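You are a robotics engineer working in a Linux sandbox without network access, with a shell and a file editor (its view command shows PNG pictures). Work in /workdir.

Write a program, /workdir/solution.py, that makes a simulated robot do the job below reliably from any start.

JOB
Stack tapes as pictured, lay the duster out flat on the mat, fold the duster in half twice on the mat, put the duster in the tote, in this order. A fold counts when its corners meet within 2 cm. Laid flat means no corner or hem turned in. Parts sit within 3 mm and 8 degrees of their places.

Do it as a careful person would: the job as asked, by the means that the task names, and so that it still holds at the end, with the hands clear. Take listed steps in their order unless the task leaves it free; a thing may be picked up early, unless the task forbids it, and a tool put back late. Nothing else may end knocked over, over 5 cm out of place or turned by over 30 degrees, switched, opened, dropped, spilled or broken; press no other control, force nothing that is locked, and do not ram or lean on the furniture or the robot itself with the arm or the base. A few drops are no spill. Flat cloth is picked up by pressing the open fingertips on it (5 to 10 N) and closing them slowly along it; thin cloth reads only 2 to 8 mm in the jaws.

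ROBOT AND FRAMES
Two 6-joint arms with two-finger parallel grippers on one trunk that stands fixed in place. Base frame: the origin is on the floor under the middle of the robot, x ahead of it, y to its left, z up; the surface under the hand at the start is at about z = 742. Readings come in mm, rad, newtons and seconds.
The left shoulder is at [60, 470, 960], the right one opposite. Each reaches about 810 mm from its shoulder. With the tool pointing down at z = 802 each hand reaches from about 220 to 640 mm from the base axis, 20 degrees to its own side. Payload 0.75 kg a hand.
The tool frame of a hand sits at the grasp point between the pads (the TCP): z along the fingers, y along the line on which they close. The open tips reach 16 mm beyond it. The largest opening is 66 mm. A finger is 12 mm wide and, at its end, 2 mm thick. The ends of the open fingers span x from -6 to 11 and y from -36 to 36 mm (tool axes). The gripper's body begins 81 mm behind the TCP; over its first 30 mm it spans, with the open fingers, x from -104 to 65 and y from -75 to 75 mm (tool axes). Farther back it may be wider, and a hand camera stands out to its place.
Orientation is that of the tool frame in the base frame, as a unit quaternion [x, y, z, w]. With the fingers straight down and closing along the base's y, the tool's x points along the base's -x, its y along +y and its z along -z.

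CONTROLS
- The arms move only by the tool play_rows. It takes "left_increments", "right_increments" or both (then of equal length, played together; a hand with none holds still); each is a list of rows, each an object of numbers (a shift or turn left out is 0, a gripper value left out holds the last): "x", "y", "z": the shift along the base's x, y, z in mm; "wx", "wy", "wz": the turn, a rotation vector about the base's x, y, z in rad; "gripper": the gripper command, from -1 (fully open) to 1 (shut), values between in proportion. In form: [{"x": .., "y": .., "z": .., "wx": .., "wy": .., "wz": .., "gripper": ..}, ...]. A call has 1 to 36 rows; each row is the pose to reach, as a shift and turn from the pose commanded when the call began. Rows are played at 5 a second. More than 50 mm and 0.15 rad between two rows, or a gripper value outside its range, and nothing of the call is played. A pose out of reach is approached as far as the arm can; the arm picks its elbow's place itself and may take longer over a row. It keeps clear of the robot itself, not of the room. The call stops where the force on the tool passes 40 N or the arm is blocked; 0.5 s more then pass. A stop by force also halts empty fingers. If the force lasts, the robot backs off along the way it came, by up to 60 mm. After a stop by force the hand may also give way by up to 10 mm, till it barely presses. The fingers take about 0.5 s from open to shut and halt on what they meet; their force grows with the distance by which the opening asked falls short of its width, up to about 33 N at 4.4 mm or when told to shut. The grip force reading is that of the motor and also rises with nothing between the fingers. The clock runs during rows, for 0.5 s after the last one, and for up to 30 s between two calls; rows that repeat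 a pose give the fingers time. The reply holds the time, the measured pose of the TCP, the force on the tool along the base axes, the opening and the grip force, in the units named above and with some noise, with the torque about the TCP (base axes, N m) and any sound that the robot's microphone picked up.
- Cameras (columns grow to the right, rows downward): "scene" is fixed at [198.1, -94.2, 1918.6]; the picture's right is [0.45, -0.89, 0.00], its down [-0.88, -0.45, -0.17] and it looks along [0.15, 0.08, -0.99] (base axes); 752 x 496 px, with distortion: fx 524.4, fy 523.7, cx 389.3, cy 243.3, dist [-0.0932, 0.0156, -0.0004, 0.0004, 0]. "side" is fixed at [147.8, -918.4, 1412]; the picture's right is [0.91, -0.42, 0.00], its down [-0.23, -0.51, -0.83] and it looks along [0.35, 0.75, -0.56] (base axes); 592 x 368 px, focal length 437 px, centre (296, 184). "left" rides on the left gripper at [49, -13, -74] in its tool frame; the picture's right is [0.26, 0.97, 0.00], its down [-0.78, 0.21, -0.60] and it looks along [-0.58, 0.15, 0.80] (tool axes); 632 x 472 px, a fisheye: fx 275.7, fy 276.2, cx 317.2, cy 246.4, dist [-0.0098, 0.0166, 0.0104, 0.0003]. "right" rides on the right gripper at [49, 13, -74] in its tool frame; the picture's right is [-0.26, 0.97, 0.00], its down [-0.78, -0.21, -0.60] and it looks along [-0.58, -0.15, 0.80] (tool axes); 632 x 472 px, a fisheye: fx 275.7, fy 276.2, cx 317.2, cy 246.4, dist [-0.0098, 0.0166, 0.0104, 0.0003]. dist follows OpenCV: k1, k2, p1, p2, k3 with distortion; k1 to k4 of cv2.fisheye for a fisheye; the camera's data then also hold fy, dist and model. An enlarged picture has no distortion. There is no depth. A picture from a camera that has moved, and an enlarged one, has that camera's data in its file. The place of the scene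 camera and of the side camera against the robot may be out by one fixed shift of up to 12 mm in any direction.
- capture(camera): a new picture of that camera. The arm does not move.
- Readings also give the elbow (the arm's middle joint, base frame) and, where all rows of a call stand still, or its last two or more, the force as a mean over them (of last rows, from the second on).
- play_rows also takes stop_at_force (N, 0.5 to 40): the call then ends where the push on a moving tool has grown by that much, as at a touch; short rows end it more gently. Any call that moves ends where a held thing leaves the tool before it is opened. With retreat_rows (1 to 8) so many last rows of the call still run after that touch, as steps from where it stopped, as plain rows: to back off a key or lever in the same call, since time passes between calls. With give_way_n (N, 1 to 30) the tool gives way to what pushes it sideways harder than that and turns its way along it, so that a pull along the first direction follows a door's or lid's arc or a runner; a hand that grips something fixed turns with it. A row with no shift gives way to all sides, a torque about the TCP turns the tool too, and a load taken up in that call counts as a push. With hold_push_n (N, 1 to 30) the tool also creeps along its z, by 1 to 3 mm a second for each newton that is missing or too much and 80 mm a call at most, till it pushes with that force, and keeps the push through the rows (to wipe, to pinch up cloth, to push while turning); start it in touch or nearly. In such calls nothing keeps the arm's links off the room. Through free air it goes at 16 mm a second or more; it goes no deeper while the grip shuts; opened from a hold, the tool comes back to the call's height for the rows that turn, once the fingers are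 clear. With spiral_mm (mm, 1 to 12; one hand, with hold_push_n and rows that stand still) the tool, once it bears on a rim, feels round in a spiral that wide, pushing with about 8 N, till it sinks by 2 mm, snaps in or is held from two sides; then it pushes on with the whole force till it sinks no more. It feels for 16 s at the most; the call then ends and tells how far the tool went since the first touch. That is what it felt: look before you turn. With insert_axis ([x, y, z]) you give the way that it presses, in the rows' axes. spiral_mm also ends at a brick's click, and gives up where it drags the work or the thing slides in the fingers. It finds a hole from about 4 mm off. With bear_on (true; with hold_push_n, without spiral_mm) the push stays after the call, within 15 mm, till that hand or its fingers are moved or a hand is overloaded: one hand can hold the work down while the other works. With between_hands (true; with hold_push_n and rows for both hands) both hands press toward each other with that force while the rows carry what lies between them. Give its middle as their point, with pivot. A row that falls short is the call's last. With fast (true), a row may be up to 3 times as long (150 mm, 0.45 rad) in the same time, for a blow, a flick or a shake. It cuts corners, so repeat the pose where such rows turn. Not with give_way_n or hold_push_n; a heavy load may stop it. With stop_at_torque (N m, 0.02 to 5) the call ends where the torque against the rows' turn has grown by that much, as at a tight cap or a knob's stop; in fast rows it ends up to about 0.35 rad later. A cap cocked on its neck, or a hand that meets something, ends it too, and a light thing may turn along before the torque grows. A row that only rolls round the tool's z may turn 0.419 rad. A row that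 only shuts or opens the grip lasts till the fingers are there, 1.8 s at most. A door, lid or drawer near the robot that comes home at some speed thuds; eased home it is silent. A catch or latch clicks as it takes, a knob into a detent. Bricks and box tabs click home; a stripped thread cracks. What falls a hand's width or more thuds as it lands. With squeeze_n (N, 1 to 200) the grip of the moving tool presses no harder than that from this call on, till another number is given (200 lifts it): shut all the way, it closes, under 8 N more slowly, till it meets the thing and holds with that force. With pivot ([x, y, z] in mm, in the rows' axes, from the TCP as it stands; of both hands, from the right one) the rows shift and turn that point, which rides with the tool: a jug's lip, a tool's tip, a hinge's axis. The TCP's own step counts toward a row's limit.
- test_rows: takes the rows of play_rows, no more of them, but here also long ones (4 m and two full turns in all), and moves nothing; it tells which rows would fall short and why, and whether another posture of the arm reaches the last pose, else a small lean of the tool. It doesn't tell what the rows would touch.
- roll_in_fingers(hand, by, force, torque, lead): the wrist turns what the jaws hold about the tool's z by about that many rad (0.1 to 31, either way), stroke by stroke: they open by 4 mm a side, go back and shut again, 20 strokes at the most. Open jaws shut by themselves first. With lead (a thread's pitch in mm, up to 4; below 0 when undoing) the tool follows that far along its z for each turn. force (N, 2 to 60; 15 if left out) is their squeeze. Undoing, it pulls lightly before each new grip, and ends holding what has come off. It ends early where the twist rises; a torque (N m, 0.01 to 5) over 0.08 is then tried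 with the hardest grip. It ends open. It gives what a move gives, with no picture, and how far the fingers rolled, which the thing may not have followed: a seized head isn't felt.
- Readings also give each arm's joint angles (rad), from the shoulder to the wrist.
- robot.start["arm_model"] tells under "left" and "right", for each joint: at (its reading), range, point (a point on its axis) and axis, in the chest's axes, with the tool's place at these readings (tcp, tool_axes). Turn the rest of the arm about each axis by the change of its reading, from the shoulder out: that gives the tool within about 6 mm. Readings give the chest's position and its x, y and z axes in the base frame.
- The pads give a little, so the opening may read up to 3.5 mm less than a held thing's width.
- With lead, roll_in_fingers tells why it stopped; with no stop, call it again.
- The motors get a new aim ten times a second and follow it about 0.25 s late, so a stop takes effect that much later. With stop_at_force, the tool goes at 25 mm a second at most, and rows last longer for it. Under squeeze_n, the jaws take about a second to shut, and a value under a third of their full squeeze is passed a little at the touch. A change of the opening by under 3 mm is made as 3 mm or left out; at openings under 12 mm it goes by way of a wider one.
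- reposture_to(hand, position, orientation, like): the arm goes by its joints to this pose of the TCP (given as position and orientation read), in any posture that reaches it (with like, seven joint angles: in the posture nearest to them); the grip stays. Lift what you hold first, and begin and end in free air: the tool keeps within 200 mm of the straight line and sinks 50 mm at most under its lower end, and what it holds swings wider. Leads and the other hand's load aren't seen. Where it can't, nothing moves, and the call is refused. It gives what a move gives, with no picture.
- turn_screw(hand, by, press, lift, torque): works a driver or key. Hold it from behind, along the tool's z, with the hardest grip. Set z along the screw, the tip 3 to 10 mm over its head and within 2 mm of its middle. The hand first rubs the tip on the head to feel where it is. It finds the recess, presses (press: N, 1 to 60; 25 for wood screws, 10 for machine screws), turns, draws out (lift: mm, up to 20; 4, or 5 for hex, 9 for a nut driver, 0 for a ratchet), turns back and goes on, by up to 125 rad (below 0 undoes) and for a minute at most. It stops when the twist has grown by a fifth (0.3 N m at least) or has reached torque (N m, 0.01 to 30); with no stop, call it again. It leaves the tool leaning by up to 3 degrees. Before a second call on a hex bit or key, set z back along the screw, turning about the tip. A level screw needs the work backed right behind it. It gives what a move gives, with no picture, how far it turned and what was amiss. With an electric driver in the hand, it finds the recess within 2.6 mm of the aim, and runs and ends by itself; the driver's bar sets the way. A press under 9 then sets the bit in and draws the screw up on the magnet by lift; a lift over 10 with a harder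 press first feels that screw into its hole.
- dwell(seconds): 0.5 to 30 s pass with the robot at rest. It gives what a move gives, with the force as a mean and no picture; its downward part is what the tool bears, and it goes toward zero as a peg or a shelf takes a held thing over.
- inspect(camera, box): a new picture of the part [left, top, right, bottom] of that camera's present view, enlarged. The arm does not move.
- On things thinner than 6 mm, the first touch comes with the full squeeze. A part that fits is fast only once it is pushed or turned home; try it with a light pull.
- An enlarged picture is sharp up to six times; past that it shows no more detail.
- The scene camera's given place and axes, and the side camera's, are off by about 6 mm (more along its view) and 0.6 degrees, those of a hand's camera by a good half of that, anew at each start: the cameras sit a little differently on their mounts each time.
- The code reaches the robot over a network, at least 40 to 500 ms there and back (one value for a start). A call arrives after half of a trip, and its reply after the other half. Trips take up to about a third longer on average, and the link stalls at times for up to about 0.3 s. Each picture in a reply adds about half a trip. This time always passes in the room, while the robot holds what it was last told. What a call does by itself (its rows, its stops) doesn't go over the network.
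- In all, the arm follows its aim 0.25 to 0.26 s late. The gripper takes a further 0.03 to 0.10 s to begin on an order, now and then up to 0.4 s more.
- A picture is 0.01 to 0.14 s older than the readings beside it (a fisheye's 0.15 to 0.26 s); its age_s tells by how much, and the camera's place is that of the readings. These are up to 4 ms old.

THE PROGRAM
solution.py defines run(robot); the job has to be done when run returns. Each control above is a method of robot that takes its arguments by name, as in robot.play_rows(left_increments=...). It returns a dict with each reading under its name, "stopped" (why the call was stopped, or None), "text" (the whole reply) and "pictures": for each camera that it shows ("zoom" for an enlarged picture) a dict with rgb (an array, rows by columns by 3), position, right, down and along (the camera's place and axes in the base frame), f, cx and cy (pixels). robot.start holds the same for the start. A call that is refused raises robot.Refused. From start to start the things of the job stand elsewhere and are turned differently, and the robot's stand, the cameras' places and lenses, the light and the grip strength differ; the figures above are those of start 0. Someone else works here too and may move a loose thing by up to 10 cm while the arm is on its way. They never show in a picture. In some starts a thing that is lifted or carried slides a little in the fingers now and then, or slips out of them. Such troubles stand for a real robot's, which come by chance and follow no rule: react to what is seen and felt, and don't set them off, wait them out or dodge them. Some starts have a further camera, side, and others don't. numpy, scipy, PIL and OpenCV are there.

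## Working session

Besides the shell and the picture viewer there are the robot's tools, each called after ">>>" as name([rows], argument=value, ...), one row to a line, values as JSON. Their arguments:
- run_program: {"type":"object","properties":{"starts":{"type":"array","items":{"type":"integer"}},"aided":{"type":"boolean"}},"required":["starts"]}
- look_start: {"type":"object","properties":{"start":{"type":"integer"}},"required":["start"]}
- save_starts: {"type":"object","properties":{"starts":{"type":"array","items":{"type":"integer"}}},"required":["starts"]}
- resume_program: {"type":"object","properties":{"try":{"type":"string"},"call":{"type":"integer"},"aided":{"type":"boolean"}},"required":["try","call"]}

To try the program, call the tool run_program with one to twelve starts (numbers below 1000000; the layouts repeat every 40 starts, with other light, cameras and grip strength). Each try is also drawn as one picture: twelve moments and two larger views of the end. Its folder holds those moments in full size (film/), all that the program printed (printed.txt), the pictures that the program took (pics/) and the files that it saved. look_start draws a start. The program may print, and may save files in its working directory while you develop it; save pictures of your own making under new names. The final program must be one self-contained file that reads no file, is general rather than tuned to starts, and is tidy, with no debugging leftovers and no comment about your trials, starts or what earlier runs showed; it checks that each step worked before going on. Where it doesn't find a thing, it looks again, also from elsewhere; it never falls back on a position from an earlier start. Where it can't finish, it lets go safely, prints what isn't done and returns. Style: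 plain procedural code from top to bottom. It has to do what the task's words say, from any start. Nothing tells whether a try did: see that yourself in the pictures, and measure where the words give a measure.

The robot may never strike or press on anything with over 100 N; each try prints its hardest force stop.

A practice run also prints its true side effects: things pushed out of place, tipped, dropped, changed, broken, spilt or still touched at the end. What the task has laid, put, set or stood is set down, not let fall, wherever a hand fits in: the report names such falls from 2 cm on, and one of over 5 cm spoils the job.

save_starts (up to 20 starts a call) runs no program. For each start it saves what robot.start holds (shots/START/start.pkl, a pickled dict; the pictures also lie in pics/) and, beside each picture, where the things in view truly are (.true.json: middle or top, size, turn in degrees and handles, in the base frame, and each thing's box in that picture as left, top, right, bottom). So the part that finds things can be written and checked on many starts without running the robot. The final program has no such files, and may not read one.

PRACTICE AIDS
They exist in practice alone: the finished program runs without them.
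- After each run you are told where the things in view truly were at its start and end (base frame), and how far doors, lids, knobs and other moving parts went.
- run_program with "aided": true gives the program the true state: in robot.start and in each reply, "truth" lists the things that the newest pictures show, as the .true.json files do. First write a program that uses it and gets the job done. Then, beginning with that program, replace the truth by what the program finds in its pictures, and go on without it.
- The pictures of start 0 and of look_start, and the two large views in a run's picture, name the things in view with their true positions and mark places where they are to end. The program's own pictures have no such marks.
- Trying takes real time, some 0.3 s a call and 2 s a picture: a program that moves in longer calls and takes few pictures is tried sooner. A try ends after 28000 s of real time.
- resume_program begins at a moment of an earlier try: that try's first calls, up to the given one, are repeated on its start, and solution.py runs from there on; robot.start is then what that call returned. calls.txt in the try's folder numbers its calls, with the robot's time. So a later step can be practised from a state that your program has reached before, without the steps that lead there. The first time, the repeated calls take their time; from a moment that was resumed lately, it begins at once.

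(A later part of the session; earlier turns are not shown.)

>>> run_program(starts=[0,1,3,5,7,10,12,17], aided=true)

```text
start 0: the program ran to its end; ended at 609 s after 343 calls; force stops 0; side effects: none; picture: runs/010_start0/film.png
truly, at the start (base frame, mm): black tape roll middle [372.0, 129.0, 749.0], turned 34.0 degrees; red tape roll middle [277.0, 145.0, 749.0], turned 92.0 degrees; green tape roll middle [330.0, 399.0, 749.0], turned 91.0 degrees; yellow tape roll middle [356.0, 279.0, 749.0], turned -162.0 degrees; duster middle [538.0, 201.0, 758.0], its own corners [[592.0, 240.0, 741.0], [631.0, 174.0, 754.0], [463.0, 193.0, 741.0], [465.0, 296.0, 741.0]], 26% lying open; mat top [418.0, -118.0, 742.0], turned -90.0 degrees; tote top [463.0, -453.0, 744.0], turned -90.0 degrees
truly, at the end (base frame, mm): black tape roll middle [303.0, -454.0, 753.0], turned -43.0 degrees; red tape roll middle [302.0, -454.0, 772.0], turned 24.0 degrees; green tape roll middle [303.0, -453.0, 791.0], turned -19.0 degrees; yellow tape roll middle [303.0, -452.0, 810.0], turned 106.0 degrees; duster middle [357.0, 70.0, 752.0], its own corners [[359.0, -54.0, 748.0], [295.0, 107.0, 746.0], [534.0, 144.0, 752.0], [287.0, 144.0, 742.0]], 28% lying open; mat top [418.0, -118.0, 742.0], turned -90.0 degrees; tote top [463.0, -453.0, 744.0], turned -90.0 degrees; tote middle [418.0, -453.0, 782.0], turned -90.0 degrees; tote leaflet middle [774.0, -32.0, 873.0], turned -94.0 degrees
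EXC Unfinished('the duster could not be laid flat') (1282, 'lay_flat')

start 1: the program ran to its end; ended at 646 s after 339 calls; force stops 0; side effects: none; picture: runs/010_start1/film.png
truly, at the start (base frame, mm): black tape roll middle [525.0, 412.0, 749.0], turned 58.0 degrees; red tape roll middle [343.0, 210.0, 749.0], turned 155.0 degrees; green tape roll middle [319.0, 369.0, 749.0], turned -18.0 degrees; yellow tape roll middle [419.0, 346.0, 749.0], turned -157.0 degrees; duster middle [616.0, 268.0, 756.0], its own corners [[679.0, 279.0, 741.0], [691.0, 197.0, 753.0], [553.0, 296.0, 741.0], [586.0, 368.0, 741.0]], 26% lying open; mat top [468.0, -68.0, 742.0], turned -90.0 degrees; tote top [513.0, -403.0, 744.0], turned -90.0 degrees; tote middle [468.0, -403.0, 782.0], turned -90.0 degrees
truly, at the end (base frame, mm): black tape roll middle [352.0, -402.0, 753.0], turned -42.0 degrees; red tape roll middle [353.0, -403.0, 772.0], turned 91.0 degrees; green tape roll middle [353.0, -403.0, 791.0], turned -101.0 degrees; yellow tape roll middle [353.0, -403.0, 810.0], turned 115.0 degrees; duster middle [507.0, 171.0, 752.0], its own corners [[539.0, 76.0, 753.0], [577.0, 287.0, 749.0], [301.0, 177.0, 752.0], [592.0, 266.0, 741.0]], 36% lying open; mat top [468.0, -68.0, 742.0], turned -90.0 degrees; tote top [513.0, -403.0, 744.0], turned -90.0 degrees; tote middle [468.0, -403.0, 782.0], turned -90.0 degrees
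EXC Unfinished('the duster could not be laid flat') (1282, 'lay_flat')

start 3: the program ran to its end; ended at 174 s after 111 calls; force stops 0; side effects: none; picture: runs/010_start3/film.png
truly, at the start (base frame, mm): black tape roll middle [424.0, 278.0, 749.0], turned 124.0 degrees; red tape roll middle [339.0, 471.0, 749.0], turned -166.0 degrees; green tape roll middle [475.0, 504.0, 749.0], turned 110.0 degrees; yellow tape roll middle [316.0, 306.0, 749.0], turned 169.0 degrees; duster middle [578.0, 340.0, 758.0], its own corners [[629.0, 381.0, 741.0], [667.0, 300.0, 755.0], [513.0, 340.0, 741.0], [504.0, 439.0, 741.0]], 25% lying open; mat top [468.0, 32.0, 742.0], turned -90.0 degrees; tote top [513.0, -303.0, 744.0], turned -90.0 degrees; tote middle [468.0, -303.0, 782.0], turned -90.0 degrees
truly, at the end (base frame, mm): black tape roll middle [351.0, -303.0, 753.0], turned 67.0 degrees; red tape roll middle [353.0, -302.0, 772.0], turned 105.0 degrees; green tape roll middle [475.0, 504.0, 749.0], turned 110.0 degrees; yellow tape roll middle [316.0, 306.0, 749.0], turned 169.0 degrees; duster middle [578.0, 340.0, 758.0], its own corners [[629.0, 381.0, 741.0], [667.0, 300.0, 755.0], [513.0, 340.0, 741.0], [504.0, 439.0, 741.0]], 25% lying open; mat top [468.0, 32.0, 742.0], turned -90.0 degrees; tote top [513.0, -303.0, 744.0], turned -90.0 degrees; wire hank middle [345.0, -781.0, 753.0], turned 90.0 degrees; wire hank middle [433.0, -824.0, 753.0], turned 90.0 degrees; wire hank middle [331.0, -868.0, 753.0], turned 90.0 degrees; tote middle [468.0, -303.0, 782.0], turned -90.0 degrees; wire hank middle [438.0, -923.0, 753.0], turned 90.0 degrees
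EXC Unfinished('the red tape was not found') (742, 'see_tapes')

start 5: the program ran to its end; ended at 187 s after 125 calls; force stops 0; side effects: none; picture: runs/010_start5/film.png
truly, at the start (base frame, mm): black tape roll middle [407.0, 257.0, 749.0], turned 99.0 degrees; red tape roll middle [361.0, 141.0, 751.0], turned -82.0 degrees; green tape roll middle [315.0, 262.0, 749.0], turned -79.0 degrees; yellow tape roll middle [422.0, 347.0, 749.0], turned 127.0 degrees; duster middle [575.0, 336.0, 757.0], its own corners [[634.0, 350.0, 741.0], [635.0, 268.0, 762.0], [492.0, 344.0, 742.0], [531.0, 434.0, 741.0]], 26% lying open; mat top [468.0, -68.0, 742.0], turned -90.0 degrees; tote top [513.0, -403.0, 744.0], turned -90.0 degrees
truly, at the end (base frame, mm): black tape roll middle [353.0, -402.0, 753.0], turned 25.0 degrees; red tape roll middle [353.0, -403.0, 772.0], turned -143.0 degrees; green tape roll middle [315.0, 262.0, 749.0], turned -79.0 degrees; yellow tape roll middle [422.0, 347.0, 749.0], turned 127.0 degrees; duster middle [575.0, 336.0, 757.0], its own corners [[634.0, 350.0, 741.0], [635.0, 268.0, 762.0], [492.0, 344.0, 742.0], [531.0, 434.0, 741.0]], 26% lying open; mat top [468.0, -68.0, 742.0], turned -90.0 degrees; tote top [513.0, -403.0, 744.0], turned -90.0 degrees; tote middle [468.0, -403.0, 782.0], turned -90.0 degrees; wire hank middle [345.0, -881.0, 753.0], turned 90.0 degrees
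EXC Unfinished('the red tape was not found') (742, 'see_tapes')

start 7: the program ran to its end; ended at 616 s after 332 calls; force stops 0; side effects: none; picture: runs/010_start7/film.png
truly, at the start (base frame, mm): black tape roll middle [424.0, 220.0, 749.0], turned -175.0 degrees; red tape roll middle [304.0, 242.0, 749.0], turned -93.0 degrees; green tape roll middle [349.0, 482.0, 749.0], turned -36.0 degrees; yellow tape roll middle [389.0, 306.0, 749.0], turned 105.0 degrees; duster middle [586.0, 324.0, 757.0], its own corners [[641.0, 347.0, 741.0], [661.0, 268.0, 751.0], [502.0, 335.0, 741.0], [563.0, 446.0, 741.0]], 27% lying open; mat top [468.0, -18.0, 742.0], turned -90.0 degrees; tote top [513.0, -353.0, 744.0], turned -90.0 degrees; tote middle [468.0, -353.0, 782.0], turned -90.0 degrees
truly, at the end (base frame, mm): black tape roll middle [352.0, -354.0, 753.0], turned 122.0 degrees; red tape roll middle [352.0, -354.0, 772.0], turned -146.0 degrees; green tape roll middle [352.0, -353.0, 791.0], turned -144.0 degrees; yellow tape roll middle [352.0, -353.0, 810.0], turned 36.0 degrees; duster middle [409.0, 95.0, 749.0], its own corners [[480.0, -104.0, 743.0], [349.0, 55.0, 743.0], [412.0, 329.0, 744.0], [408.0, 65.0, 745.0]], 43% lying open; mat top [468.0, -18.0, 742.0], turned -90.0 degrees; tote top [513.0, -353.0, 744.0], turned -90.0 degrees; wire hank middle [345.0, -831.0, 753.0], turned 90.0 degrees; tote middle [468.0, -353.0, 782.0], turned -90.0 degrees; wire hank middle [331.0, -918.0, 753.0], turned 90.0 degrees
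EXC Unfinished('the duster could not be laid flat') (1282, 'lay_flat')

start 10: the program ran to its end; ended at 191 s after 112 calls; force stops 0; side effects: none; picture: runs/010_start10/film.png
truly, at the start (base frame, mm): black tape roll middle [398.0, 278.0, 749.0], turned 87.0 degrees; red tape roll middle [309.0, 293.0, 749.0], turned -79.0 degrees; green tape roll middle [431.0, 434.0, 749.0], turned -51.0 degrees; yellow tape roll middle [304.0, 426.0, 749.0], turned 30.0 degrees; duster middle [642.0, 344.0, 761.0], its own corners [[677.0, 403.0, 741.0], [728.0, 325.0, 747.0], [552.0, 318.0, 741.0], [603.0, 365.0, 741.0]], 20% lying open; mat top [468.0, -18.0, 742.0], turned -90.0 degrees; tote top [513.0, -353.0, 744.0], turned -90.0 degrees; tote middle [468.0, -353.0, 782.0], turned -90.0 degrees
truly, at the end (base frame, mm): black tape roll middle [352.0, -354.0, 753.0], turned 20.0 degrees; red tape roll middle [353.0, -353.0, 772.0], turned -141.0 degrees; green tape roll middle [431.0, 434.0, 749.0], turned -51.0 degrees; yellow tape roll middle [304.0, 426.0, 749.0], turned 30.0 degrees; duster middle [642.0, 344.0, 761.0], its own corners [[677.0, 403.0, 741.0], [728.0, 325.0, 747.0], [552.0, 318.0, 741.0], [603.0, 365.0, 741.0]], 20% lying open; mat top [468.0, -18.0, 742.0], turned -90.0 degrees; tote top [513.0, -353.0, 744.0], turned -90.0 degrees; wire hank middle [345.0, -831.0, 753.0], turned 90.0 degrees; tote middle [468.0, -353.0, 782.0], turned -90.0 degrees; wire hank middle [433.0, -874.0, 753.0], turned 90.0 degrees; wire hank middle [331.0, -918.0, 753.0], turned 90.0 degrees
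EXC Unfinished('the red tape was not found') (742, 'see_tapes')

start 12: the program ran to its end; ended at 233 s after 122 calls; force stops 0; side effects: none; picture: runs/010_start12/film.png
truly, at the start (base frame, mm): black tape roll middle [418.0, 158.0, 749.0], turned -95.0 degrees; red tape roll middle [323.0, 193.0, 749.0], turned -99.0 degrees; green tape roll middle [319.0, 372.0, 749.0], turned 30.0 degrees; yellow tape roll middle [323.0, 277.0, 749.0], turned 84.0 degrees; duster middle [598.0, 289.0, 758.0], its own corners [[658.0, 317.0, 741.0], [683.0, 238.0, 753.0], [511.0, 287.0, 744.0], [510.0, 387.0, 741.0]], 28% lying open; mat top [468.0, -68.0, 742.0], turned -90.0 degrees; tote top [513.0, -403.0, 744.0], turned -90.0 degrees
truly, at the end (base frame, mm): black tape roll middle [353.0, -404.0, 753.0], turned -159.0 degrees; red tape roll middle [351.0, -403.0, 772.0], turned -157.0 degrees; green tape roll middle [319.0, 372.0, 749.0], turned 30.0 degrees; yellow tape roll middle [323.0, 277.0, 749.0], turned 84.0 degrees; duster middle [598.0, 289.0, 758.0], its own corners [[658.0, 317.0, 741.0], [683.0, 238.0, 753.0], [511.0, 287.0, 744.0], [510.0, 387.0, 741.0]], 28% lying open; mat top [468.0, -68.0, 742.0], turned -90.0 degrees; tote top [513.0, -403.0, 744.0], turned -90.0 degrees; tote middle [468.0, -403.0, 782.0], turned -90.0 degrees; wire hank middle [345.0, -881.0, 753.0], turned 90.0 degrees; wire hank middle [433.0, -924.0, 753.0], turned 90.0 degrees
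EXC Unfinished('the red tape was not found') (742, 'see_tapes')

start 17: the program ran to its end; ended at 256 s after 177 calls; force stops 0; side effects: none; picture: runs/010_start17/film.png
truly, at the start (base frame, mm): black tape roll middle [471.0, 353.0, 749.0], turned 94.0 degrees; red tape roll middle [318.0, 240.0, 751.0], turned -121.0 degrees; green tape roll middle [433.0, 460.0, 749.0], turned 2.0 degrees; yellow tape roll middle [361.0, 374.0, 749.0], turned 111.0 degrees; duster middle [675.0, 379.0, 758.0], its own corners [[727.0, 413.0, 741.0], [758.0, 337.0, 754.0], [592.0, 381.0, 741.0], [600.0, 481.0, 741.0]], 25% lying open; mat top [518.0, 82.0, 742.0], turned -90.0 degrees; tote top [563.0, -253.0, 744.0], turned -90.0 degrees; tote middle [518.0, -253.0, 782.0], turned -90.0 degrees
truly, at the end (base frame, mm): black tape roll middle [400.0, -255.0, 753.0], turned 24.0 degrees; red tape roll middle [400.0, -254.0, 772.0], turned -162.0 degrees; green tape roll middle [433.0, 460.0, 749.0], turned 2.0 degrees; yellow tape roll middle [361.0, 374.0, 749.0], turned 111.0 degrees; duster middle [675.0, 379.0, 758.0], its own corners [[727.0, 413.0, 741.0], [758.0, 337.0, 754.0], [592.0, 381.0, 741.0], [600.0, 481.0, 741.0]], 25% lying open; mat top [518.0, 82.0, 742.0], turned -90.0 degrees; tote top [562.0, -253.0, 744.0], turned -90.0 degrees; wire hank middle [395.0, -731.0, 753.0], turned 90.0 degrees; wire hank middle [382.0, -818.0, 753.0], turned 90.0 degrees; wire hank middle [483.0, -774.0, 753.0], turned 90.0 degrees; wire hank middle [488.0, -873.0, 753.0], turned 90.0 degrees; wire hank middle [386.0, -910.0, 753.0], turned 90.0 degrees
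EXC Unfinished('the red tape was not found') (742, 'see_tapes')
```

```bash
cd /workdir && ls && wc -l src/*.py && cat src/a_head.py src/b_geom.py src/c_arm.py
```

```text
__pycache__
an1.py
an2.py
an3.py
an4.py
an5.py
an6.py
e2.py
exp.py
lib0.py
mk.sh
mont.py
pics
runs
shots
solution.py
src
start0
t1.py
t2.py
t3.py
t4.py
tmp
viewc.py
vis0.py
vp.py
   35 src/a_head.py
  173 src/b_geom.py
  202 src/c_arm.py
  186 src/d_calib.py
   66 src/dev.py
  350 src/e_tapes.py
  338 src/f_cloth.py
 1350 total
"""Stack four tape rolls on the tote's peg, spread the duster, fold it twice and put it in the tote.

Lengths are mm, angles rad. A pose is a pair (position, rotation matrix). The mat is the common
reference: the scene camera and both arms are calibrated against its edges, and all places below
are in that frame unless they are called "read" (as the motors report them).
"""
import cv2
import numpy as np
from scipy.ndimage import gaussian_filter1d, map_coordinates, minimum_filter1d
from scipy.optimize import least_squares, minimize
from scipy.spatial.transform import Rotation

HANDS = ("left", "right")
OTHER = {"left": "right", "right": "left"}
SIDE = {"left": 1.0, "right": -1.0}
UP = np.array([0.0, 0.0, 1.0])

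TABLE_Z, MAT_Z = 740.0, 742.0
MAT_HALF = np.array([180.0, 190.0])
TOTE_HALF, TOTE_FLOOR_Z, TOTE_RIM_Z = np.array([160.0, 115.0]), 744.0, 765.0
PEG_OFFSET, PEG_TOP_Z, PEG_TOP_RADIUS = 116.0, 824.0, 11.3
TAPE_ORDER = ("black", "red", "green", "yellow")        # from the bottom up, as the leaflet pictures it
TAPE_RADIUS, TAPE_HEIGHT, CORE_RADIUS = 29.0, 19.0, 17.6
DUSTER_SIDE = 300.0
UPPER_ARM, FOREARM, WRIST_TO_TCP = 305.9, 300.0, 199.7
OPENING = 66.0
TIP = np.array([5.0, 0.0, 16.0])        # midway between the fingertips, in the tool frame

state = {}


class Unfinished(Exception):
    """A step cannot be completed."""


# ---------------------------------------------------------------- geometry

def unit(v):
    v = np.asarray(v, float)
    return v / np.maximum(np.linalg.norm(v, axis=-1, keepdims=True), 1e-9)


def norm(v):
    return np.linalg.norm(v, axis=-1)


def turn(rotvec):
    return cv2.Rodrigues(np.asarray(rotvec, float))[0]


def turn_between(start, end):
    return Rotation.from_matrix(end @ start.T).as_rotvec()


def wrap(angle, period=2 * np.pi):
    return (angle + period / 2) % period - period / 2


def bearing(v):
    return np.arctan2(v[1], v[0])


def heading(yaw):
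    return np.array([np.cos(yaw), np.sin(yaw)])


def across(v):
    """The plane vector turned a quarter turn to the left."""
    return np.array([-v[1], v[0]])


def at(xy, z):
    return np.array([xy[0], xy[1], z], float)


def tool(yaw, lean=0.0, toward=None):
    """Fingers pointing down and closing across the bearing yaw, then leaned toward a bearing (yaw if none)."""
    upright = np.column_stack([at(-heading(yaw), 0), at(across(heading(yaw)), 0), -UP])
    return turn(at(-lean * across(heading(yaw if toward is None else toward)), 0)) @ upright


def tilt_of(rotation):
    """The rotation vector by which a tool leans from pointing straight down."""
    axis = np.cross(-UP, rotation[:, 2])
    return unit(axis) * np.arctan2(norm(axis), -rotation[2, 2])


def yaw_of(rotation):
    """The yaw of a tool rotation once its lean is taken out."""
    return bearing(-(turn(-tilt_of(rotation)) @ rotation)[:2, 0])


def tip_pose(point, rotation):
    """The tool pose that has its fingertips at point."""
    return np.asarray(point, float) - rotation @ TIP, rotation


def line(start, end, count):
    return list(np.linspace(start, end, count + 1)[1:])


def blend(start, end, share):
    return (start[0] + share * (end[0] - start[0]),
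            turn(share * turn_between(start[1], end[1])) @ start[1])


# ---------------------------------------------------------------- cameras

def given_pose(pic):
    u, _, v = np.linalg.svd(np.column_stack([pic["right"], pic["down"], pic["along"]]))
    return np.array(pic["position"], float), u @ v


def project(pic, points, pose=None):
    """Pixels at which points appear."""
    place, axes = pose or pic["pose"]
    x, y, z = ((np.atleast_2d(points) - place) @ axes).T
    if pic.get("model") == "fisheye":
        radius = np.maximum(np.hypot(x, y), 1e-9)
        angle = np.arctan2(radius, z)
        scale = angle * np.polyval(np.r_[pic["dist"][::-1], 1], angle ** 2) / radius
        x, y = x * scale, y * scale
    else:
        x, y = x / np.maximum(z, 1), y / np.maximum(z, 1)
        if "dist" in pic:
            k1, k2, p1, p2, k3 = pic["dist"]
            r2 = np.minimum(x * x + y * y, 2.0)
            scale = 1 + r2 * (k1 + r2 * (k2 + r2 * k3))
            x, y = (x * scale + 2 * p1 * x * y + p2 * (r2 + 2 * x * x),
                    y * scale + 2 * p2 * x * y + p1 * (r2 + 2 * y * y))
    return np.column_stack([pic["f"] * x + pic["cx"], pic.get("fy", pic["f"]) * y + pic["cy"]])


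def sample(image, pixels):
    """Values of a one-channel image at pixels (..., 2); NaN outside it."""
    return map_coordinates(image, [pixels[..., 1], pixels[..., 0]], order=1, cval=np.nan)


def smooth(image, sigma):
    return cv2.GaussianBlur(image.astype(np.float32), (0, 0), sigma)


def plan_view(pic, middle, half, z, step):
    """The picture redrawn on the level z: rows run along x, columns along y, step mm a pixel.

    Returns the colours (negative where the picture ends) and the place of pixel (0, 0)."""
    half = np.broadcast_to(half, 2)
    origin = np.asarray(middle, float)[:2] - half
    x, y = np.meshgrid(*[origin[i] + step * np.arange(int(2 * half[i] / step) + 1) for i in (0, 1)], indexing="ij")
    pixels = project(pic, np.column_stack([x.ravel(), y.ravel(), np.full(x.size, z)]))
    pixels = pixels.reshape(*x.shape, 2).astype(np.float32)
    colours = cv2.remap(pic["rgb"].astype(np.float32), pixels, None, cv2.INTER_LINEAR, borderValue=(-1, -1, -1))
    return colours, origin


def edge_normals(pic, points, tangents, outward, pose):
    """Pixels of points on an edge and the picture's unit normals there, pointing outward."""
    pixels = project(pic, points, pose)
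    along = unit(project(pic, points + 0.1 * tangents, pose) - pixels)
    normals = np.column_stack([along[:, 1], -along[:, 0]])
    sense = np.sign(((project(pic, points + 0.1 * outward, pose) - pixels) * normals).sum(1))
    return pixels, normals * sense[:, None]


def strongest_steps(pixels, normals, width, strength):
    """Where, within width pixels along each normal, strength(lines of pixels) peaks, and how high."""
    offsets = np.arange(-width - 3, width + 3.01, 0.5)
    score = np.nan_to_num(strength(pixels[:, None] + offsets[None, :, None] * normals[:, None]))
    best = np.clip(score.argmax(1), 1, score.shape[1] - 2)
    before, peak, after = (score[np.arange(len(best)), best + i] for i in (-1, 0, 1))
    shift = np.clip(0.5 * (before - after) / np.minimum(before - 2 * peak + after, -1e-6), -1, 1)
    return pixels + (offsets[6:-6][best] + 0.5 * shift)[:, None] * normals, peak


def rise(values):
    """The growth over one pixel along the lines that strongest_steps samples."""
    return values[:, 7:-5] - values[:, 5:-7]


def edge_misfit(pic, edge, pose):
    points, pixels, normals = edge
    return ((project(pic, points, pose) - pixels) * normals).sum(1)


def look(camera):
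    """A new picture, with the camera's calibrated pose under "pose"."""
    pic = dict(state["robot"].capture(camera=camera)["pictures"][camera])
    if camera in HANDS:
        pic["given"], pic["read"] = given_pose(pic), read_pose(camera)
        pic["joints"] = joint_axes(camera, pic["read"])
        pic["pose"] = hand_camera_pose(pic, state["errors"][camera])
    else:
        pic["pose"] = state.get("scene_pose") or given_pose(pic)
    return pic


def look_closely(middle, radius):
    """An enlarged scene picture of all that lies within radius of the point middle."""
    scene = state["scene"]
    ring = [middle + at(radius * heading(a), 0) for a in np.linspace(0, 2 * np.pi, 16)]
    pixels = project(scene, np.array(ring))
    size = scene["rgb"].shape[1::-1]
    box = np.r_[np.clip(pixels.min(0), 0, size), np.clip(pixels.max(0), 0, size)]
    pic = dict(state["robot"].inspect(camera="scene", box=[int(v) for v in box])["pictures"]["zoom"])
    pic["pose"] = state["scene_pose"]
    return pic


# ---------------------------------------------------------------- the arms

def read_pose(hand):
    reading = state["reading"]
    return (np.array(reading[hand + "_position"], float),
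            Rotation.from_quat(reading[hand + "_orientation"]).as_matrix())


def grip_width(hand):
    return state["reading"][hand + "_grip_width"]


def upper_arm_angles(hand, pose):
    """Wrist place from the shoulder and the upper arm's angle over the level, elbow up."""
    wrist = pose[0] - WRIST_TO_TCP * pose[1][:, 2] - state["shoulder"][hand]
    span = norm(wrist)
    bend = np.arccos(np.clip((UPPER_ARM ** 2 + span ** 2 - FOREARM ** 2) / (2 * UPPER_ARM * span), -1, 1))
    return wrist, np.arcsin(wrist[2] / span) + bend


def joint_axes(hand, pose):
    """A point on each joint's axis and the axis, from the shoulder out."""
    shoulder = state["shoulder"][hand]
    wrist, slope = upper_arm_angles(hand, pose)
    out = unit(wrist[:2])
    level = at(across(out), 0)
    elbow = UPPER_ARM * at(np.cos(slope) * out, np.sin(slope))
    forearm = unit(wrist - elbow)
    pitch = unit(np.cross(forearm, pose[1][:, 2]) + 0.01 * level)
    return [(shoulder, UP), (shoulder, level), (shoulder + elbow, level), (shoulder + wrist, forearm),
            (shoulder + wrist, pitch * np.sign(pitch @ level)), (shoulder + wrist, pose[1][:, 2])]


def arm_error(joints, errors):
    """The rigid move (rotation, shift) from where the hand is read to where it is.

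    errors: six joint offsets, the turn and shift of the arm's foot, the shift and turn of the camera."""
    rotation, shift = np.eye(3), np.zeros(3)
    turns = [(point, axis * angle) for (point, axis), angle in zip(joints, errors[:6])]
    for point, rotvec in turns[::-1] + [(joints[0][0], errors[6:9])]:
        step = turn(rotvec)
        rotation, shift = step @ rotation, step @ (shift - point) + point
    return rotation, shift + errors[9:12]


def mounted(pose, errors):
    return pose[0] + pose[1] @ errors[12:15], pose[1] @ turn(errors[15:18])


def hand_camera_pose(pic, errors):
    rotation, shift = arm_error(pic["joints"], errors)
    place, axes = mounted(pic["given"], errors)
    return rotation @ place + shift, rotation @ axes


def where(hand):
    """The hand's true pose."""
    pose = read_pose(hand)
    rotation, shift = arm_error(joint_axes(hand, pose), state["errors"][hand])
    return rotation @ pose[0] + shift, rotation @ pose[1]


def tip(hand):
    place, rotation = where(hand)
    return place + rotation @ TIP


def as_read(hand, pose):
    """What the motors read when the hand is truly at pose."""
    guess = pose
    for _ in range(2):
        rotation, shift = arm_error(joint_axes(hand, guess), state["errors"][hand])
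        guess = rotation.T @ (pose[0] - shift), rotation.T @ pose[1]
    return guess


def in_reach(hand, pose, spare=0.0):
    wrist, slope = upper_arm_angles(hand, as_read(hand, pose))
    return 170 < norm(wrist[:2]) and norm(wrist) < 588 - spare and slope > 0.19


def outward(hand, point):
    """The bearing of point from the hand's shoulder."""
    return bearing(np.asarray(point)[:2] - state["shoulder"][hand][:2])


def least_lean(hand, point, yaw, toward=None, most=0.8, spare=0.0):
    """The smallest lean with which the fingertips reach point, or None."""
    for lean in np.arange(0, most + 0.01, 0.04):
        if in_reach(hand, tip_pose(point, tool(yaw, lean, toward)), spare):
            return lean
    return None


def reaching(hand, point, yaw=None, lean=0.0):
    """The pose with the fingertips at point that leans outward by lean, or by as much more as it takes."""
    toward = outward(hand, point)
    yaw = toward if yaw is None else yaw
    needed = least_lean(hand, point, yaw, toward, 1.3, 4)
    return tip_pose(point, tool(yaw, max(lean, 1.3 if needed is None else needed), toward))


# ---------------------------------------------------------------- moving

def grip_value(width):
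    return float(np.clip(1 - 2 * width / OPENING, -1, 1))


def play(paths, widths=None, **options):
    """Play the paths (hand: one true pose a row). widths: hand: opening, one for all rows or one a row."""
    paths = {hand: [as_read(hand, pose) for pose in path] for hand, path in paths.items()}
    count = len(next(iter(paths.values())))
    for first in range(0, count, 36):
        arguments = {}
        for hand, path in paths.items():
            place, rotation = state["aim"][hand]
            rows = []
            for index, pose in list(enumerate(path))[first:first + 36]:
                step = np.r_[pose[0] - place, turn_between(rotation, pose[1])]
                rows.append(dict(zip(("x", "y", "z", "wx", "wy", "wz"), step.tolist())))
                if widths and hand in widths:
                    rows[-1]["gripper"] = grip_value(np.broadcast_to(widths[hand], count)[index])
            arguments[hand + "_increments"] = rows
        state["reading"] = state["robot"].play_rows(**arguments, **options)
        stopped = state["reading"]["stopped"] or "out of reach" in state["reading"]["text"]
        for hand, path in paths.items():
            state["aim"][hand] = read_pose(hand) if stopped or "hold_push_n" in options else path[first:first + 36][-1]
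        if stopped:
            return False
    return True


def aimed(hand):
    """The true pose that the hand was last sent to."""
    pose = state["aim"][hand]
    rotation, shift = arm_error(joint_axes(hand, pose), state["errors"][hand])
    return rotation @ pose[0] + shift, rotation @ pose[1]


def move(routes, step=35.0, rest=0, widths=None, **options):
    """Take the hands through their poses (hand: list of poses) together, step mm a row at most.

    The wrist turns the way that keeps it off its end stops."""
    def spelled_out(hand, pose):
        ahead = outward(hand, pose[0])
        return np.r_[pose[0], tilt_of(pose[1]), ahead + wrap(yaw_of(pose[1]) - ahead)]

    paths = {hand: [spelled_out(hand, aimed(hand))] for hand in routes}
    for leg in range(max(len(route) for route in routes.values())):
        ends = {hand: spelled_out(hand, route[min(leg, len(route) - 1)]) for hand, route in routes.items()}
        ways = [ends[hand] - paths[hand][-1] for hand in routes]
        count = int(max(max(norm(way[:3]) / step, norm(way[3:]) / 0.12) for way in ways)) + 1
        for hand in routes:
            paths[hand] += line(paths[hand][-1], ends[hand], count)
    return play({hand: [(row[:3], turn(row[3:6]) @ tool(row[6])) for row in path[1:] + path[-1:] * rest]
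                 for hand, path in paths.items()}, widths, **options)


def trust_reading(hand, share=1.0):
    """Take the hand's present lag behind its command as lasting, so that the next move makes up for it."""
    state["aim"][hand] = blend(state["aim"][hand], read_pose(hand), share)


def settle(poses, tolerance=1.5, height_tolerance=4.0, tries=4):
    """Correct the hands (hand: pose) until friction leaves them close to these poses."""
    for _ in range(tries):
        off = {hand: where(hand)[0] - pose[0] for hand, pose in poses.items()}
        late = [hand for hand in poses if norm(off[hand][:2]) > tolerance or abs(off[hand][2]) > height_tolerance]
        if not late:
            break
        for hand in late:
            trust_reading(hand)
        move({hand: [poses[hand]] for hand in late}, rest=1)


def set_grip(widths, rows=2, **options):
    return play({hand: [aimed(hand)] * rows for hand in widths}, widths, **options)


def raised(pose, height):
    return pose[0] + height * UP, pose[1]


def parked(hand):
    """A pose beside the work, out of the scene camera's way."""
    return np.array([300.0, 540.0 * SIDE[hand] - 40, 1000.0]), tool(0.0)


def park(hands=HANDS):
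    routes = {}
    for hand in hands:
        place, rotation = aimed(hand)
        if norm(place - parked(hand)[0]) > 40:
            over = place + rotation @ TIP
            clear = reaching(hand, at(over, max(over[2], 890)), yaw_of(rotation))
            routes[hand] = [clear, parked(hand)]
    if routes:
        move(routes, step=45, widths={hand: OPENING for hand in routes})
        for hand in routes:
            trust_reading(hand, 0.7)
```

```bash
cd /workdir && cat src/d_calib.py src/dev.py exp.py mk.sh
```

```text
# ---------------------------------------------------------------- the mat and the calibration

def on_mat(x, y):
    """The place x ahead of and y to the left of the mat's middle, along the mat's own edges."""
    middle, yaw = state["mat"]
    return middle + x * heading(yaw) + y * across(heading(yaw))


def mat_outline(mat):
    """Points on the mat's rim, with the rim's direction and its outward normal."""
    middle, yaw = mat
    axes = np.array([heading(yaw), across(heading(yaw))])
    corners = middle + (MAT_HALF * [[-1, -1], [1, -1], [1, 1], [-1, 1]]) @ axes
    shares = np.linspace(0.03, 0.97, 24)
    points = np.array([at(a + s * (b - a), MAT_Z) for a, b in zip(corners, np.roll(corners, -1, 0)) for s in shares])
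    tangents = np.repeat(unit(np.c_[np.roll(corners, -1, 0) - corners, np.zeros(4)]), len(shares), 0)
    return points, tangents, np.cross(tangents, UP)


def mat_edge(pic, pose, width, mat=None):
    """The mat's rim as the picture shows it: grey within, bright without."""
    dim, strong = smooth(pic["rgb"].min(2), 0.8), smooth(pic["rgb"].max(2), 0.8)
    white = np.percentile(dim, 88)

    def strength(lines):
        low, high = sample(dim, lines), sample(strong, lines)
        inside, outside = low[:, :-12], low[:, 12:]
        fits = (inside > 0.15 * white) & (inside < 0.68 * outside) & (outside > 0.45 * white)
        return rise(low) * (fits & (high[:, :-12] < 1.7 * inside))

    points, tangents, normals = mat_outline(mat or state["mat"])
    pixels, normals = edge_normals(pic, points, tangents, normals, pose)
    pixels, height = strongest_steps(pixels, normals, width, strength)
    seen = height > 0.04 * white
    return points[seen], pixels[seen], normals[seen]


def find_mat(pic):
    """The mat's middle and yaw: the grey rectangle with bright table all round."""
    step = 4.0
    colours, origin = plan_view(pic, (500, 0), 700, MAT_Z, step)
    grey = np.log(np.maximum(colours.min(2), 0) + 15)
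    inner, outer = (tuple(int(v) for v in (2 * MAT_HALF[::-1] + margin) / step) for margin in (0, 32))
    core = tuple(v - 8 for v in inner)
    centre = (grey.shape[1] - 1) / 2
    best = (-np.inf,)
    for yaw in np.radians(np.arange(-45, 46, 2)):
        warp = cv2.getRotationMatrix2D((centre, centre), -np.degrees(yaw), 1)
        turned = cv2.warpAffine(grey, warp, grey.shape[::-1], borderMode=cv2.BORDER_REPLICATE)
        sums = [cv2.boxFilter(turned, -1, size, normalize=False) for size in (core, inner, outer)]
        areas = [np.prod(size) for size in (core, inner, outer)]
        score = (sums[2] - sums[1]) / (areas[2] - areas[1]) - (sums[1] - sums[0]) / (areas[1] - areas[0])
        row, column = np.unravel_index(score.argmax(), score.shape)
        if score.max() > best[0]:
            column, row = cv2.invertAffineTransform(warp) @ (column, row, 1)
            best = (score.max(), origin + step * np.array([row, column]), yaw)
    if best[0] < 0.25:
        return None
    values = np.r_[best[1], best[2]]
    for width in (8, 4):
        _, pixels, normals = edge = mat_edge(pic, pic["pose"], width, (values[:2], values[2]))
        local = (edge[0][:, :2] - values[:2]) @ np.array([heading(values[2]), across(heading(values[2]))]).T

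        def misfit(v):
            places = v[:2] + local @ np.array([heading(v[2]), across(heading(v[2]))])
            return edge_misfit(pic, (np.c_[places, np.full(len(places), MAT_Z)], pixels, normals), pic["pose"])

        if len(pixels) < 40:
            return None
        values = least_squares(misfit, values, loss="soft_l1", x_scale=[1, 1, 0.005]).x
    return values[:2], values[2]


def calibrate_scene():
    """Find the mat, then set the scene camera's pose so that the mat's rim fits its enlarged picture."""
    for _ in range(3):
        state["scene"] = look("scene")
        state["mat"] = find_mat(state["scene"])
        if state["mat"]:
            break
    else:
        raise Unfinished("the mat was not found")
    place, axes = state["scene_pose"] = state["scene"]["pose"]
    middle = at(state["mat"][0], MAT_Z)
    pic = look_closely(middle, 280)

    def posed(v):
        return middle + turn(v[3:]) @ (place - middle) + v[:3], turn(v[3:]) @ axes

    values = np.zeros(6)
    for width in (10, 4):
        edge = mat_edge(pic, posed(values), width)
        values = least_squares(lambda v: np.r_[edge_misfit(pic, edge, posed(v)), v[:3] / 20, v[3:] / 0.012],
                               values, loss="soft_l1", f_scale=0.5, x_scale=[1] * 3 + [0.002] * 3).x
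    state["scene"]["pose"] = state["scene_pose"] = posed(values)


def finger_outline():
    """Points on the edges of the open fingers that the hand camera sees against the room (tool frame)."""
    points, tangents, normals = [], [], []
    for side in (-1, 1):
        edges = [((0, 33 * side, 16), (1, 0, 0), (0, -side, 0), np.linspace(2, 8, 6)),
                 ((0, 33 * side, 16), (-0.356, 0.097 * side, -1), (0, -side, 0), np.linspace(3, 28, 8)),
                 ((9.8, 34.9 * side, 16), (0.197, 0.448 * side, -1), (1, 0, 0), np.linspace(3, 25, 8))]
        for start, tangent, normal, distances in edges:
            points += [np.add(start, np.multiply(tangent, d)) for d in distances]
            tangents += [tangent] * len(distances)
            normals += [normal] * len(distances)
    return np.array(points), np.array(tangents, float), np.array(normals, float)


def camera_in_tool(pic):
    place, rotation = pic["read"]
    return rotation.T @ (pic["given"][0] - place), rotation.T @ pic["given"][1]


def finger_edge(pics):
    """The fingers' edges in a hand's pictures, which tell how the camera sits on its mount."""
    pic = pics[-1]
    grey = smooth(np.sort([p["rgb"].mean(2) for p in pics], axis=0)[-2:].mean(0), 0.7)
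    place, axes = camera_in_tool(pic)
    points, tangents, normals = finger_outline()
    shifts = np.mgrid[-12:12.1:1, -12:12.1:1, -12:12.1:2].reshape(3, -1).T @ axes.T
    seen = [sample(np.log(grey + 10), project(pic, ((points + side * normals)[None] - shifts[:, None]).reshape(-1, 3),
                                              (place, axes))) for side in (1.2, -1.2)]
    pose = place + shifts[np.nan_to_num(seen[0] - seen[1]).reshape(len(shifts), -1).mean(1).argmax()], axes
    pixels, normals = edge_normals(pic, points, tangents, normals, pose)
    pixels, _ = strongest_steps(pixels, normals, 6, lambda lines: rise(sample(grey, lines)))
    return pic, (points, pixels, normals)


ERROR_SPREAD = np.array([0.012] * 3 + [0.035] * 3 + [0.008, 0.008, 0.015] + [15, 15, 4] + [4] * 3 + [0.006] * 3)


def fit_errors(hand, slack=0.5):
    """Fit the arm's errors to all that its camera has seen of the mat's rim and of the fingers."""
    def misfit(scaled):
        errors = scaled * ERROR_SPREAD
        parts = [edge_misfit(pic, pic["edge"], hand_camera_pose(pic, errors)) for pic in state["views"][hand]]
        if hand in state["fingers"]:
            pic, edge = state["fingers"][hand]
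            parts.append(0.5 * edge_misfit(pic, edge, mounted(camera_in_tool(pic), errors)))
        misses = np.concatenate(parts)
        return np.r_[slack * np.sign(misses) * np.sqrt(np.log1p((misses / slack) ** 2)), 0.5 * scaled]

    state["errors"][hand] = ERROR_SPREAD * least_squares(misfit, state["errors"][hand] / ERROR_SPREAD, max_nfev=15).x


def calibrate_hand(hand):
    """Look at the mat from several poses and fit the arm's errors."""
    side = SIDE[hand]
    views = state["views"][hand]
    for x, y, height, twist, lean in ((-150, 150, 230, 0.0, 0.0), (-160, 130, 140, -0.9, 0.0), (-160, -20, 150, -0.3, 0.3),
                                      (-60, 60, 190, 0.5, 0.45), (-40, 180, 130, 0.9, 0.0), (20, 150, 150, 0.0, 0.3)):
        point = at(on_mat(x, side * y), MAT_Z + height)
        yaw = outward(hand, point) - side * twist
        move({hand: [reaching(hand, point, yaw, lean)]}, step=45, rest=4, widths={hand: OPENING})
        trust_reading(hand, 0.3)
        views.append(look(hand))
    state["fingers"][hand] = finger_edge(views)
    for width in (45, 25, 10, 4):
        for pic in views:
            pic["edge"] = mat_edge(pic, hand_camera_pose(pic, state["errors"][hand]), width)
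        fit_errors(hand, max(0.6, width / 6))
    misses = np.concatenate([edge_misfit(pic, pic["edge"], hand_camera_pose(pic, state["errors"][hand])) for pic in views])
    return (abs(misses) < 1.5).sum() > 150


def begin(robot):
    state.clear()
    start = robot.start
    state.update(robot=robot, reading=start, fingers={}, views={hand: [] for hand in HANDS},
                 errors={hand: np.zeros(18) for hand in HANDS},
                 shoulder={hand: np.add(start["chest position"], start["arm_model"][hand]["point"][1]) for hand in HANDS})
    state["aim"] = {hand: read_pose(hand) for hand in HANDS}


def calibrate():
    park()
    calibrate_scene()
    for hand in HANDS:
        if not any(calibrate_hand(hand) for _ in range(2)):
            raise Unfinished("the %s hand could not be calibrated" % hand)
        park([hand])


# ---------------------------------------------------------------- DEV ONLY
import time, pickle, sys, traceback, os
np.set_printoptions(suppress=True, linewidth=200, precision=1)
DEV = {'t0': time.time(), 'n': 0, 'truth': {}, 'log': None}
def note(*a):
    if DEV['log'] is None: DEV['log'] = open('notes.txt', 'w')
    print('[%d %.0fs %.0fr]' % (DEV['n'], state['reading'].get('time_s', 0), time.time() - DEV['t0']), *a, file=DEV['log'], flush=True)
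class Spy:
    def __init__(s, r): s.r = r; s.start = r.start; s.Refused = r.Refused
    def __getattr__(s, n):
        f = getattr(s.r, n)
        def g(**k):
            DEV['n'] += 1
            r = f(**k)
            for t in r.get('truth') or []:
                DEV['truth'][t['name'] + ('_box' if t['name'] == 'tote' and 'centre' in t else '')] = t
            if r.get('stopped'): note('stopped:', r['stopped'])
            extra = [l for l in r['text'].split('\n') if not l.startswith(('left_', 'right_', 'chest', 'time_s', 'taken', 'stopped')) and 'times; it' not in l and 'joints allow' not in l]
            if extra: note('said:', ' | '.join(extra))
            return r
        return g
def show(hand, tag=''):
    r = state['reading']; p, R = where(hand); a = aimed(hand)
    note(tag, hand, 'tip', tip(hand), 'lag', p - a[0], np.degrees(turn_between(a[1], R)), 'F', r.get(hand + '_mean force', r[hand + '_wrist_force']), 'w', grip_width(hand), 'gf', r[hand + '_grip_force'])
def true_to_world(p):
    m = DEV['truth']['mat']; p = np.array(p, float)
    return at(on_mat(*(p[:2] - m['top'][:2])), p[2])
def true_corners():
    return np.array([true_to_world(p) for p in DEV['truth']['duster']['own_corners']])
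def keep(name, obj):
    pickle.dump(obj, open(name + '.pkl', 'wb'))
def keep_pic(name, pic, **k):
    q = {a: b for a, b in pic.items() if a != 'rgb'}; q['png'] = cv2.imencode('.png', pic['rgb'])[1]
    keep('%03d_%s' % (DEV['n'], name), dict(pic=q, truth=dict(DEV['truth']), mat=state.get('mat'), **k))
def keep_state(name='state'):
    st = {k: v for k, v in state.items() if k not in ('robot', 'reading', 'views', 'fingers')}
    st['views'] = {h: [{a: b for a, b in p.items() if a != 'rgb'} for p in state['views'][h]] for h in HANDS}
    st['fingers'] = {h: ({a: b for a, b in p.items() if a != 'rgb'}, e) for h, (p, e) in state['fingers'].items()}
    keep('%03d_%s' % (DEV['n'], name), (st, DEV['truth'], DEV['n']))
def load_state(robot, path):
    st, tr, n = pickle.load(open(path, 'rb')); state.update(st); state['robot'] = robot; state['reading'] = robot.start; DEV['truth'] = tr; DEV['n'] = n
def cal_report():
    note('mat', state['mat'][0], np.degrees(state['mat'][1]), 'true', DEV['truth'].get('mat', {}).get('top'), 'scene', state['scene_pose'][0] - given_pose(state['scene'])[0], np.degrees(turn_between(given_pose(state['scene'])[1], state['scene_pose'][1])))
    for h in HANDS:
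        e = state['errors'][h]
        ms = [edge_misfit(p, p['edge'], hand_camera_pose(p, e)) for p in state['views'][h]]
        p, ed = state['fingers'][h]
        note(h, np.degrees(e[:9]), e[9:15], np.degrees(e[15:]), [(len(m), round(float(np.median(abs(m))), 2)) for m in ms], 'fing %.2f' % np.median(abs(edge_misfit(p, ed, mounted(camera_in_tool(p), e)))))


def guarded(f):
    def g(robot):
        try: f(Spy(robot))
        except Exception as e:
            note(traceback.format_exc()); print('EXC', repr(e), traceback.extract_tb(e.__traceback__)[-1][1:3])
    return g
def log_cloth(pic, outline):
    if 'duster' in DEV['truth']:
        keep_pic('cloth', pic, outline=outline, corners=true_corners(), tag=DEV.get('tag'))
        note('cloth open %.2f' % openness(outline), DEV['truth']['duster']['lies_open'], np.c_[from_mat(true_corners()), true_corners()[:, 2]].round().astype(int).tolist())
    else:
        keep_pic('cloth', pic, outline=outline, tag=DEV.get('tag')); note('cloth open %.2f' % openness(outline))
    keep_state()
def log_pinch(hand, spot, rot):
    d = np.sort(norm(true_corners()[:, :2] - spot[0]))[:2] if 'duster' in DEV['truth'] else None
    note('pinch', hand, from_mat(spot[0]), 'off', tip(hand) - at(spot[0], MAT_Z), 'ridge %.2f lean %.2f' % (wrap(yaw_of(rot) - bearing(spot[1]), np.pi), norm(tilt_of(rot))), 'w', grip_width(hand), 'corner', d)
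@guarded
def run(robot):
    begin(robot); calibrate()
    for level in range(4):
        stack_tape(level)
    lay_flat()
#!/bin/bash
cd /workdir; cat src/[a-z]_*.py src/dev.py ${1:-exp.py} > solution.py; python3 -m py_compile solution.py; date
```

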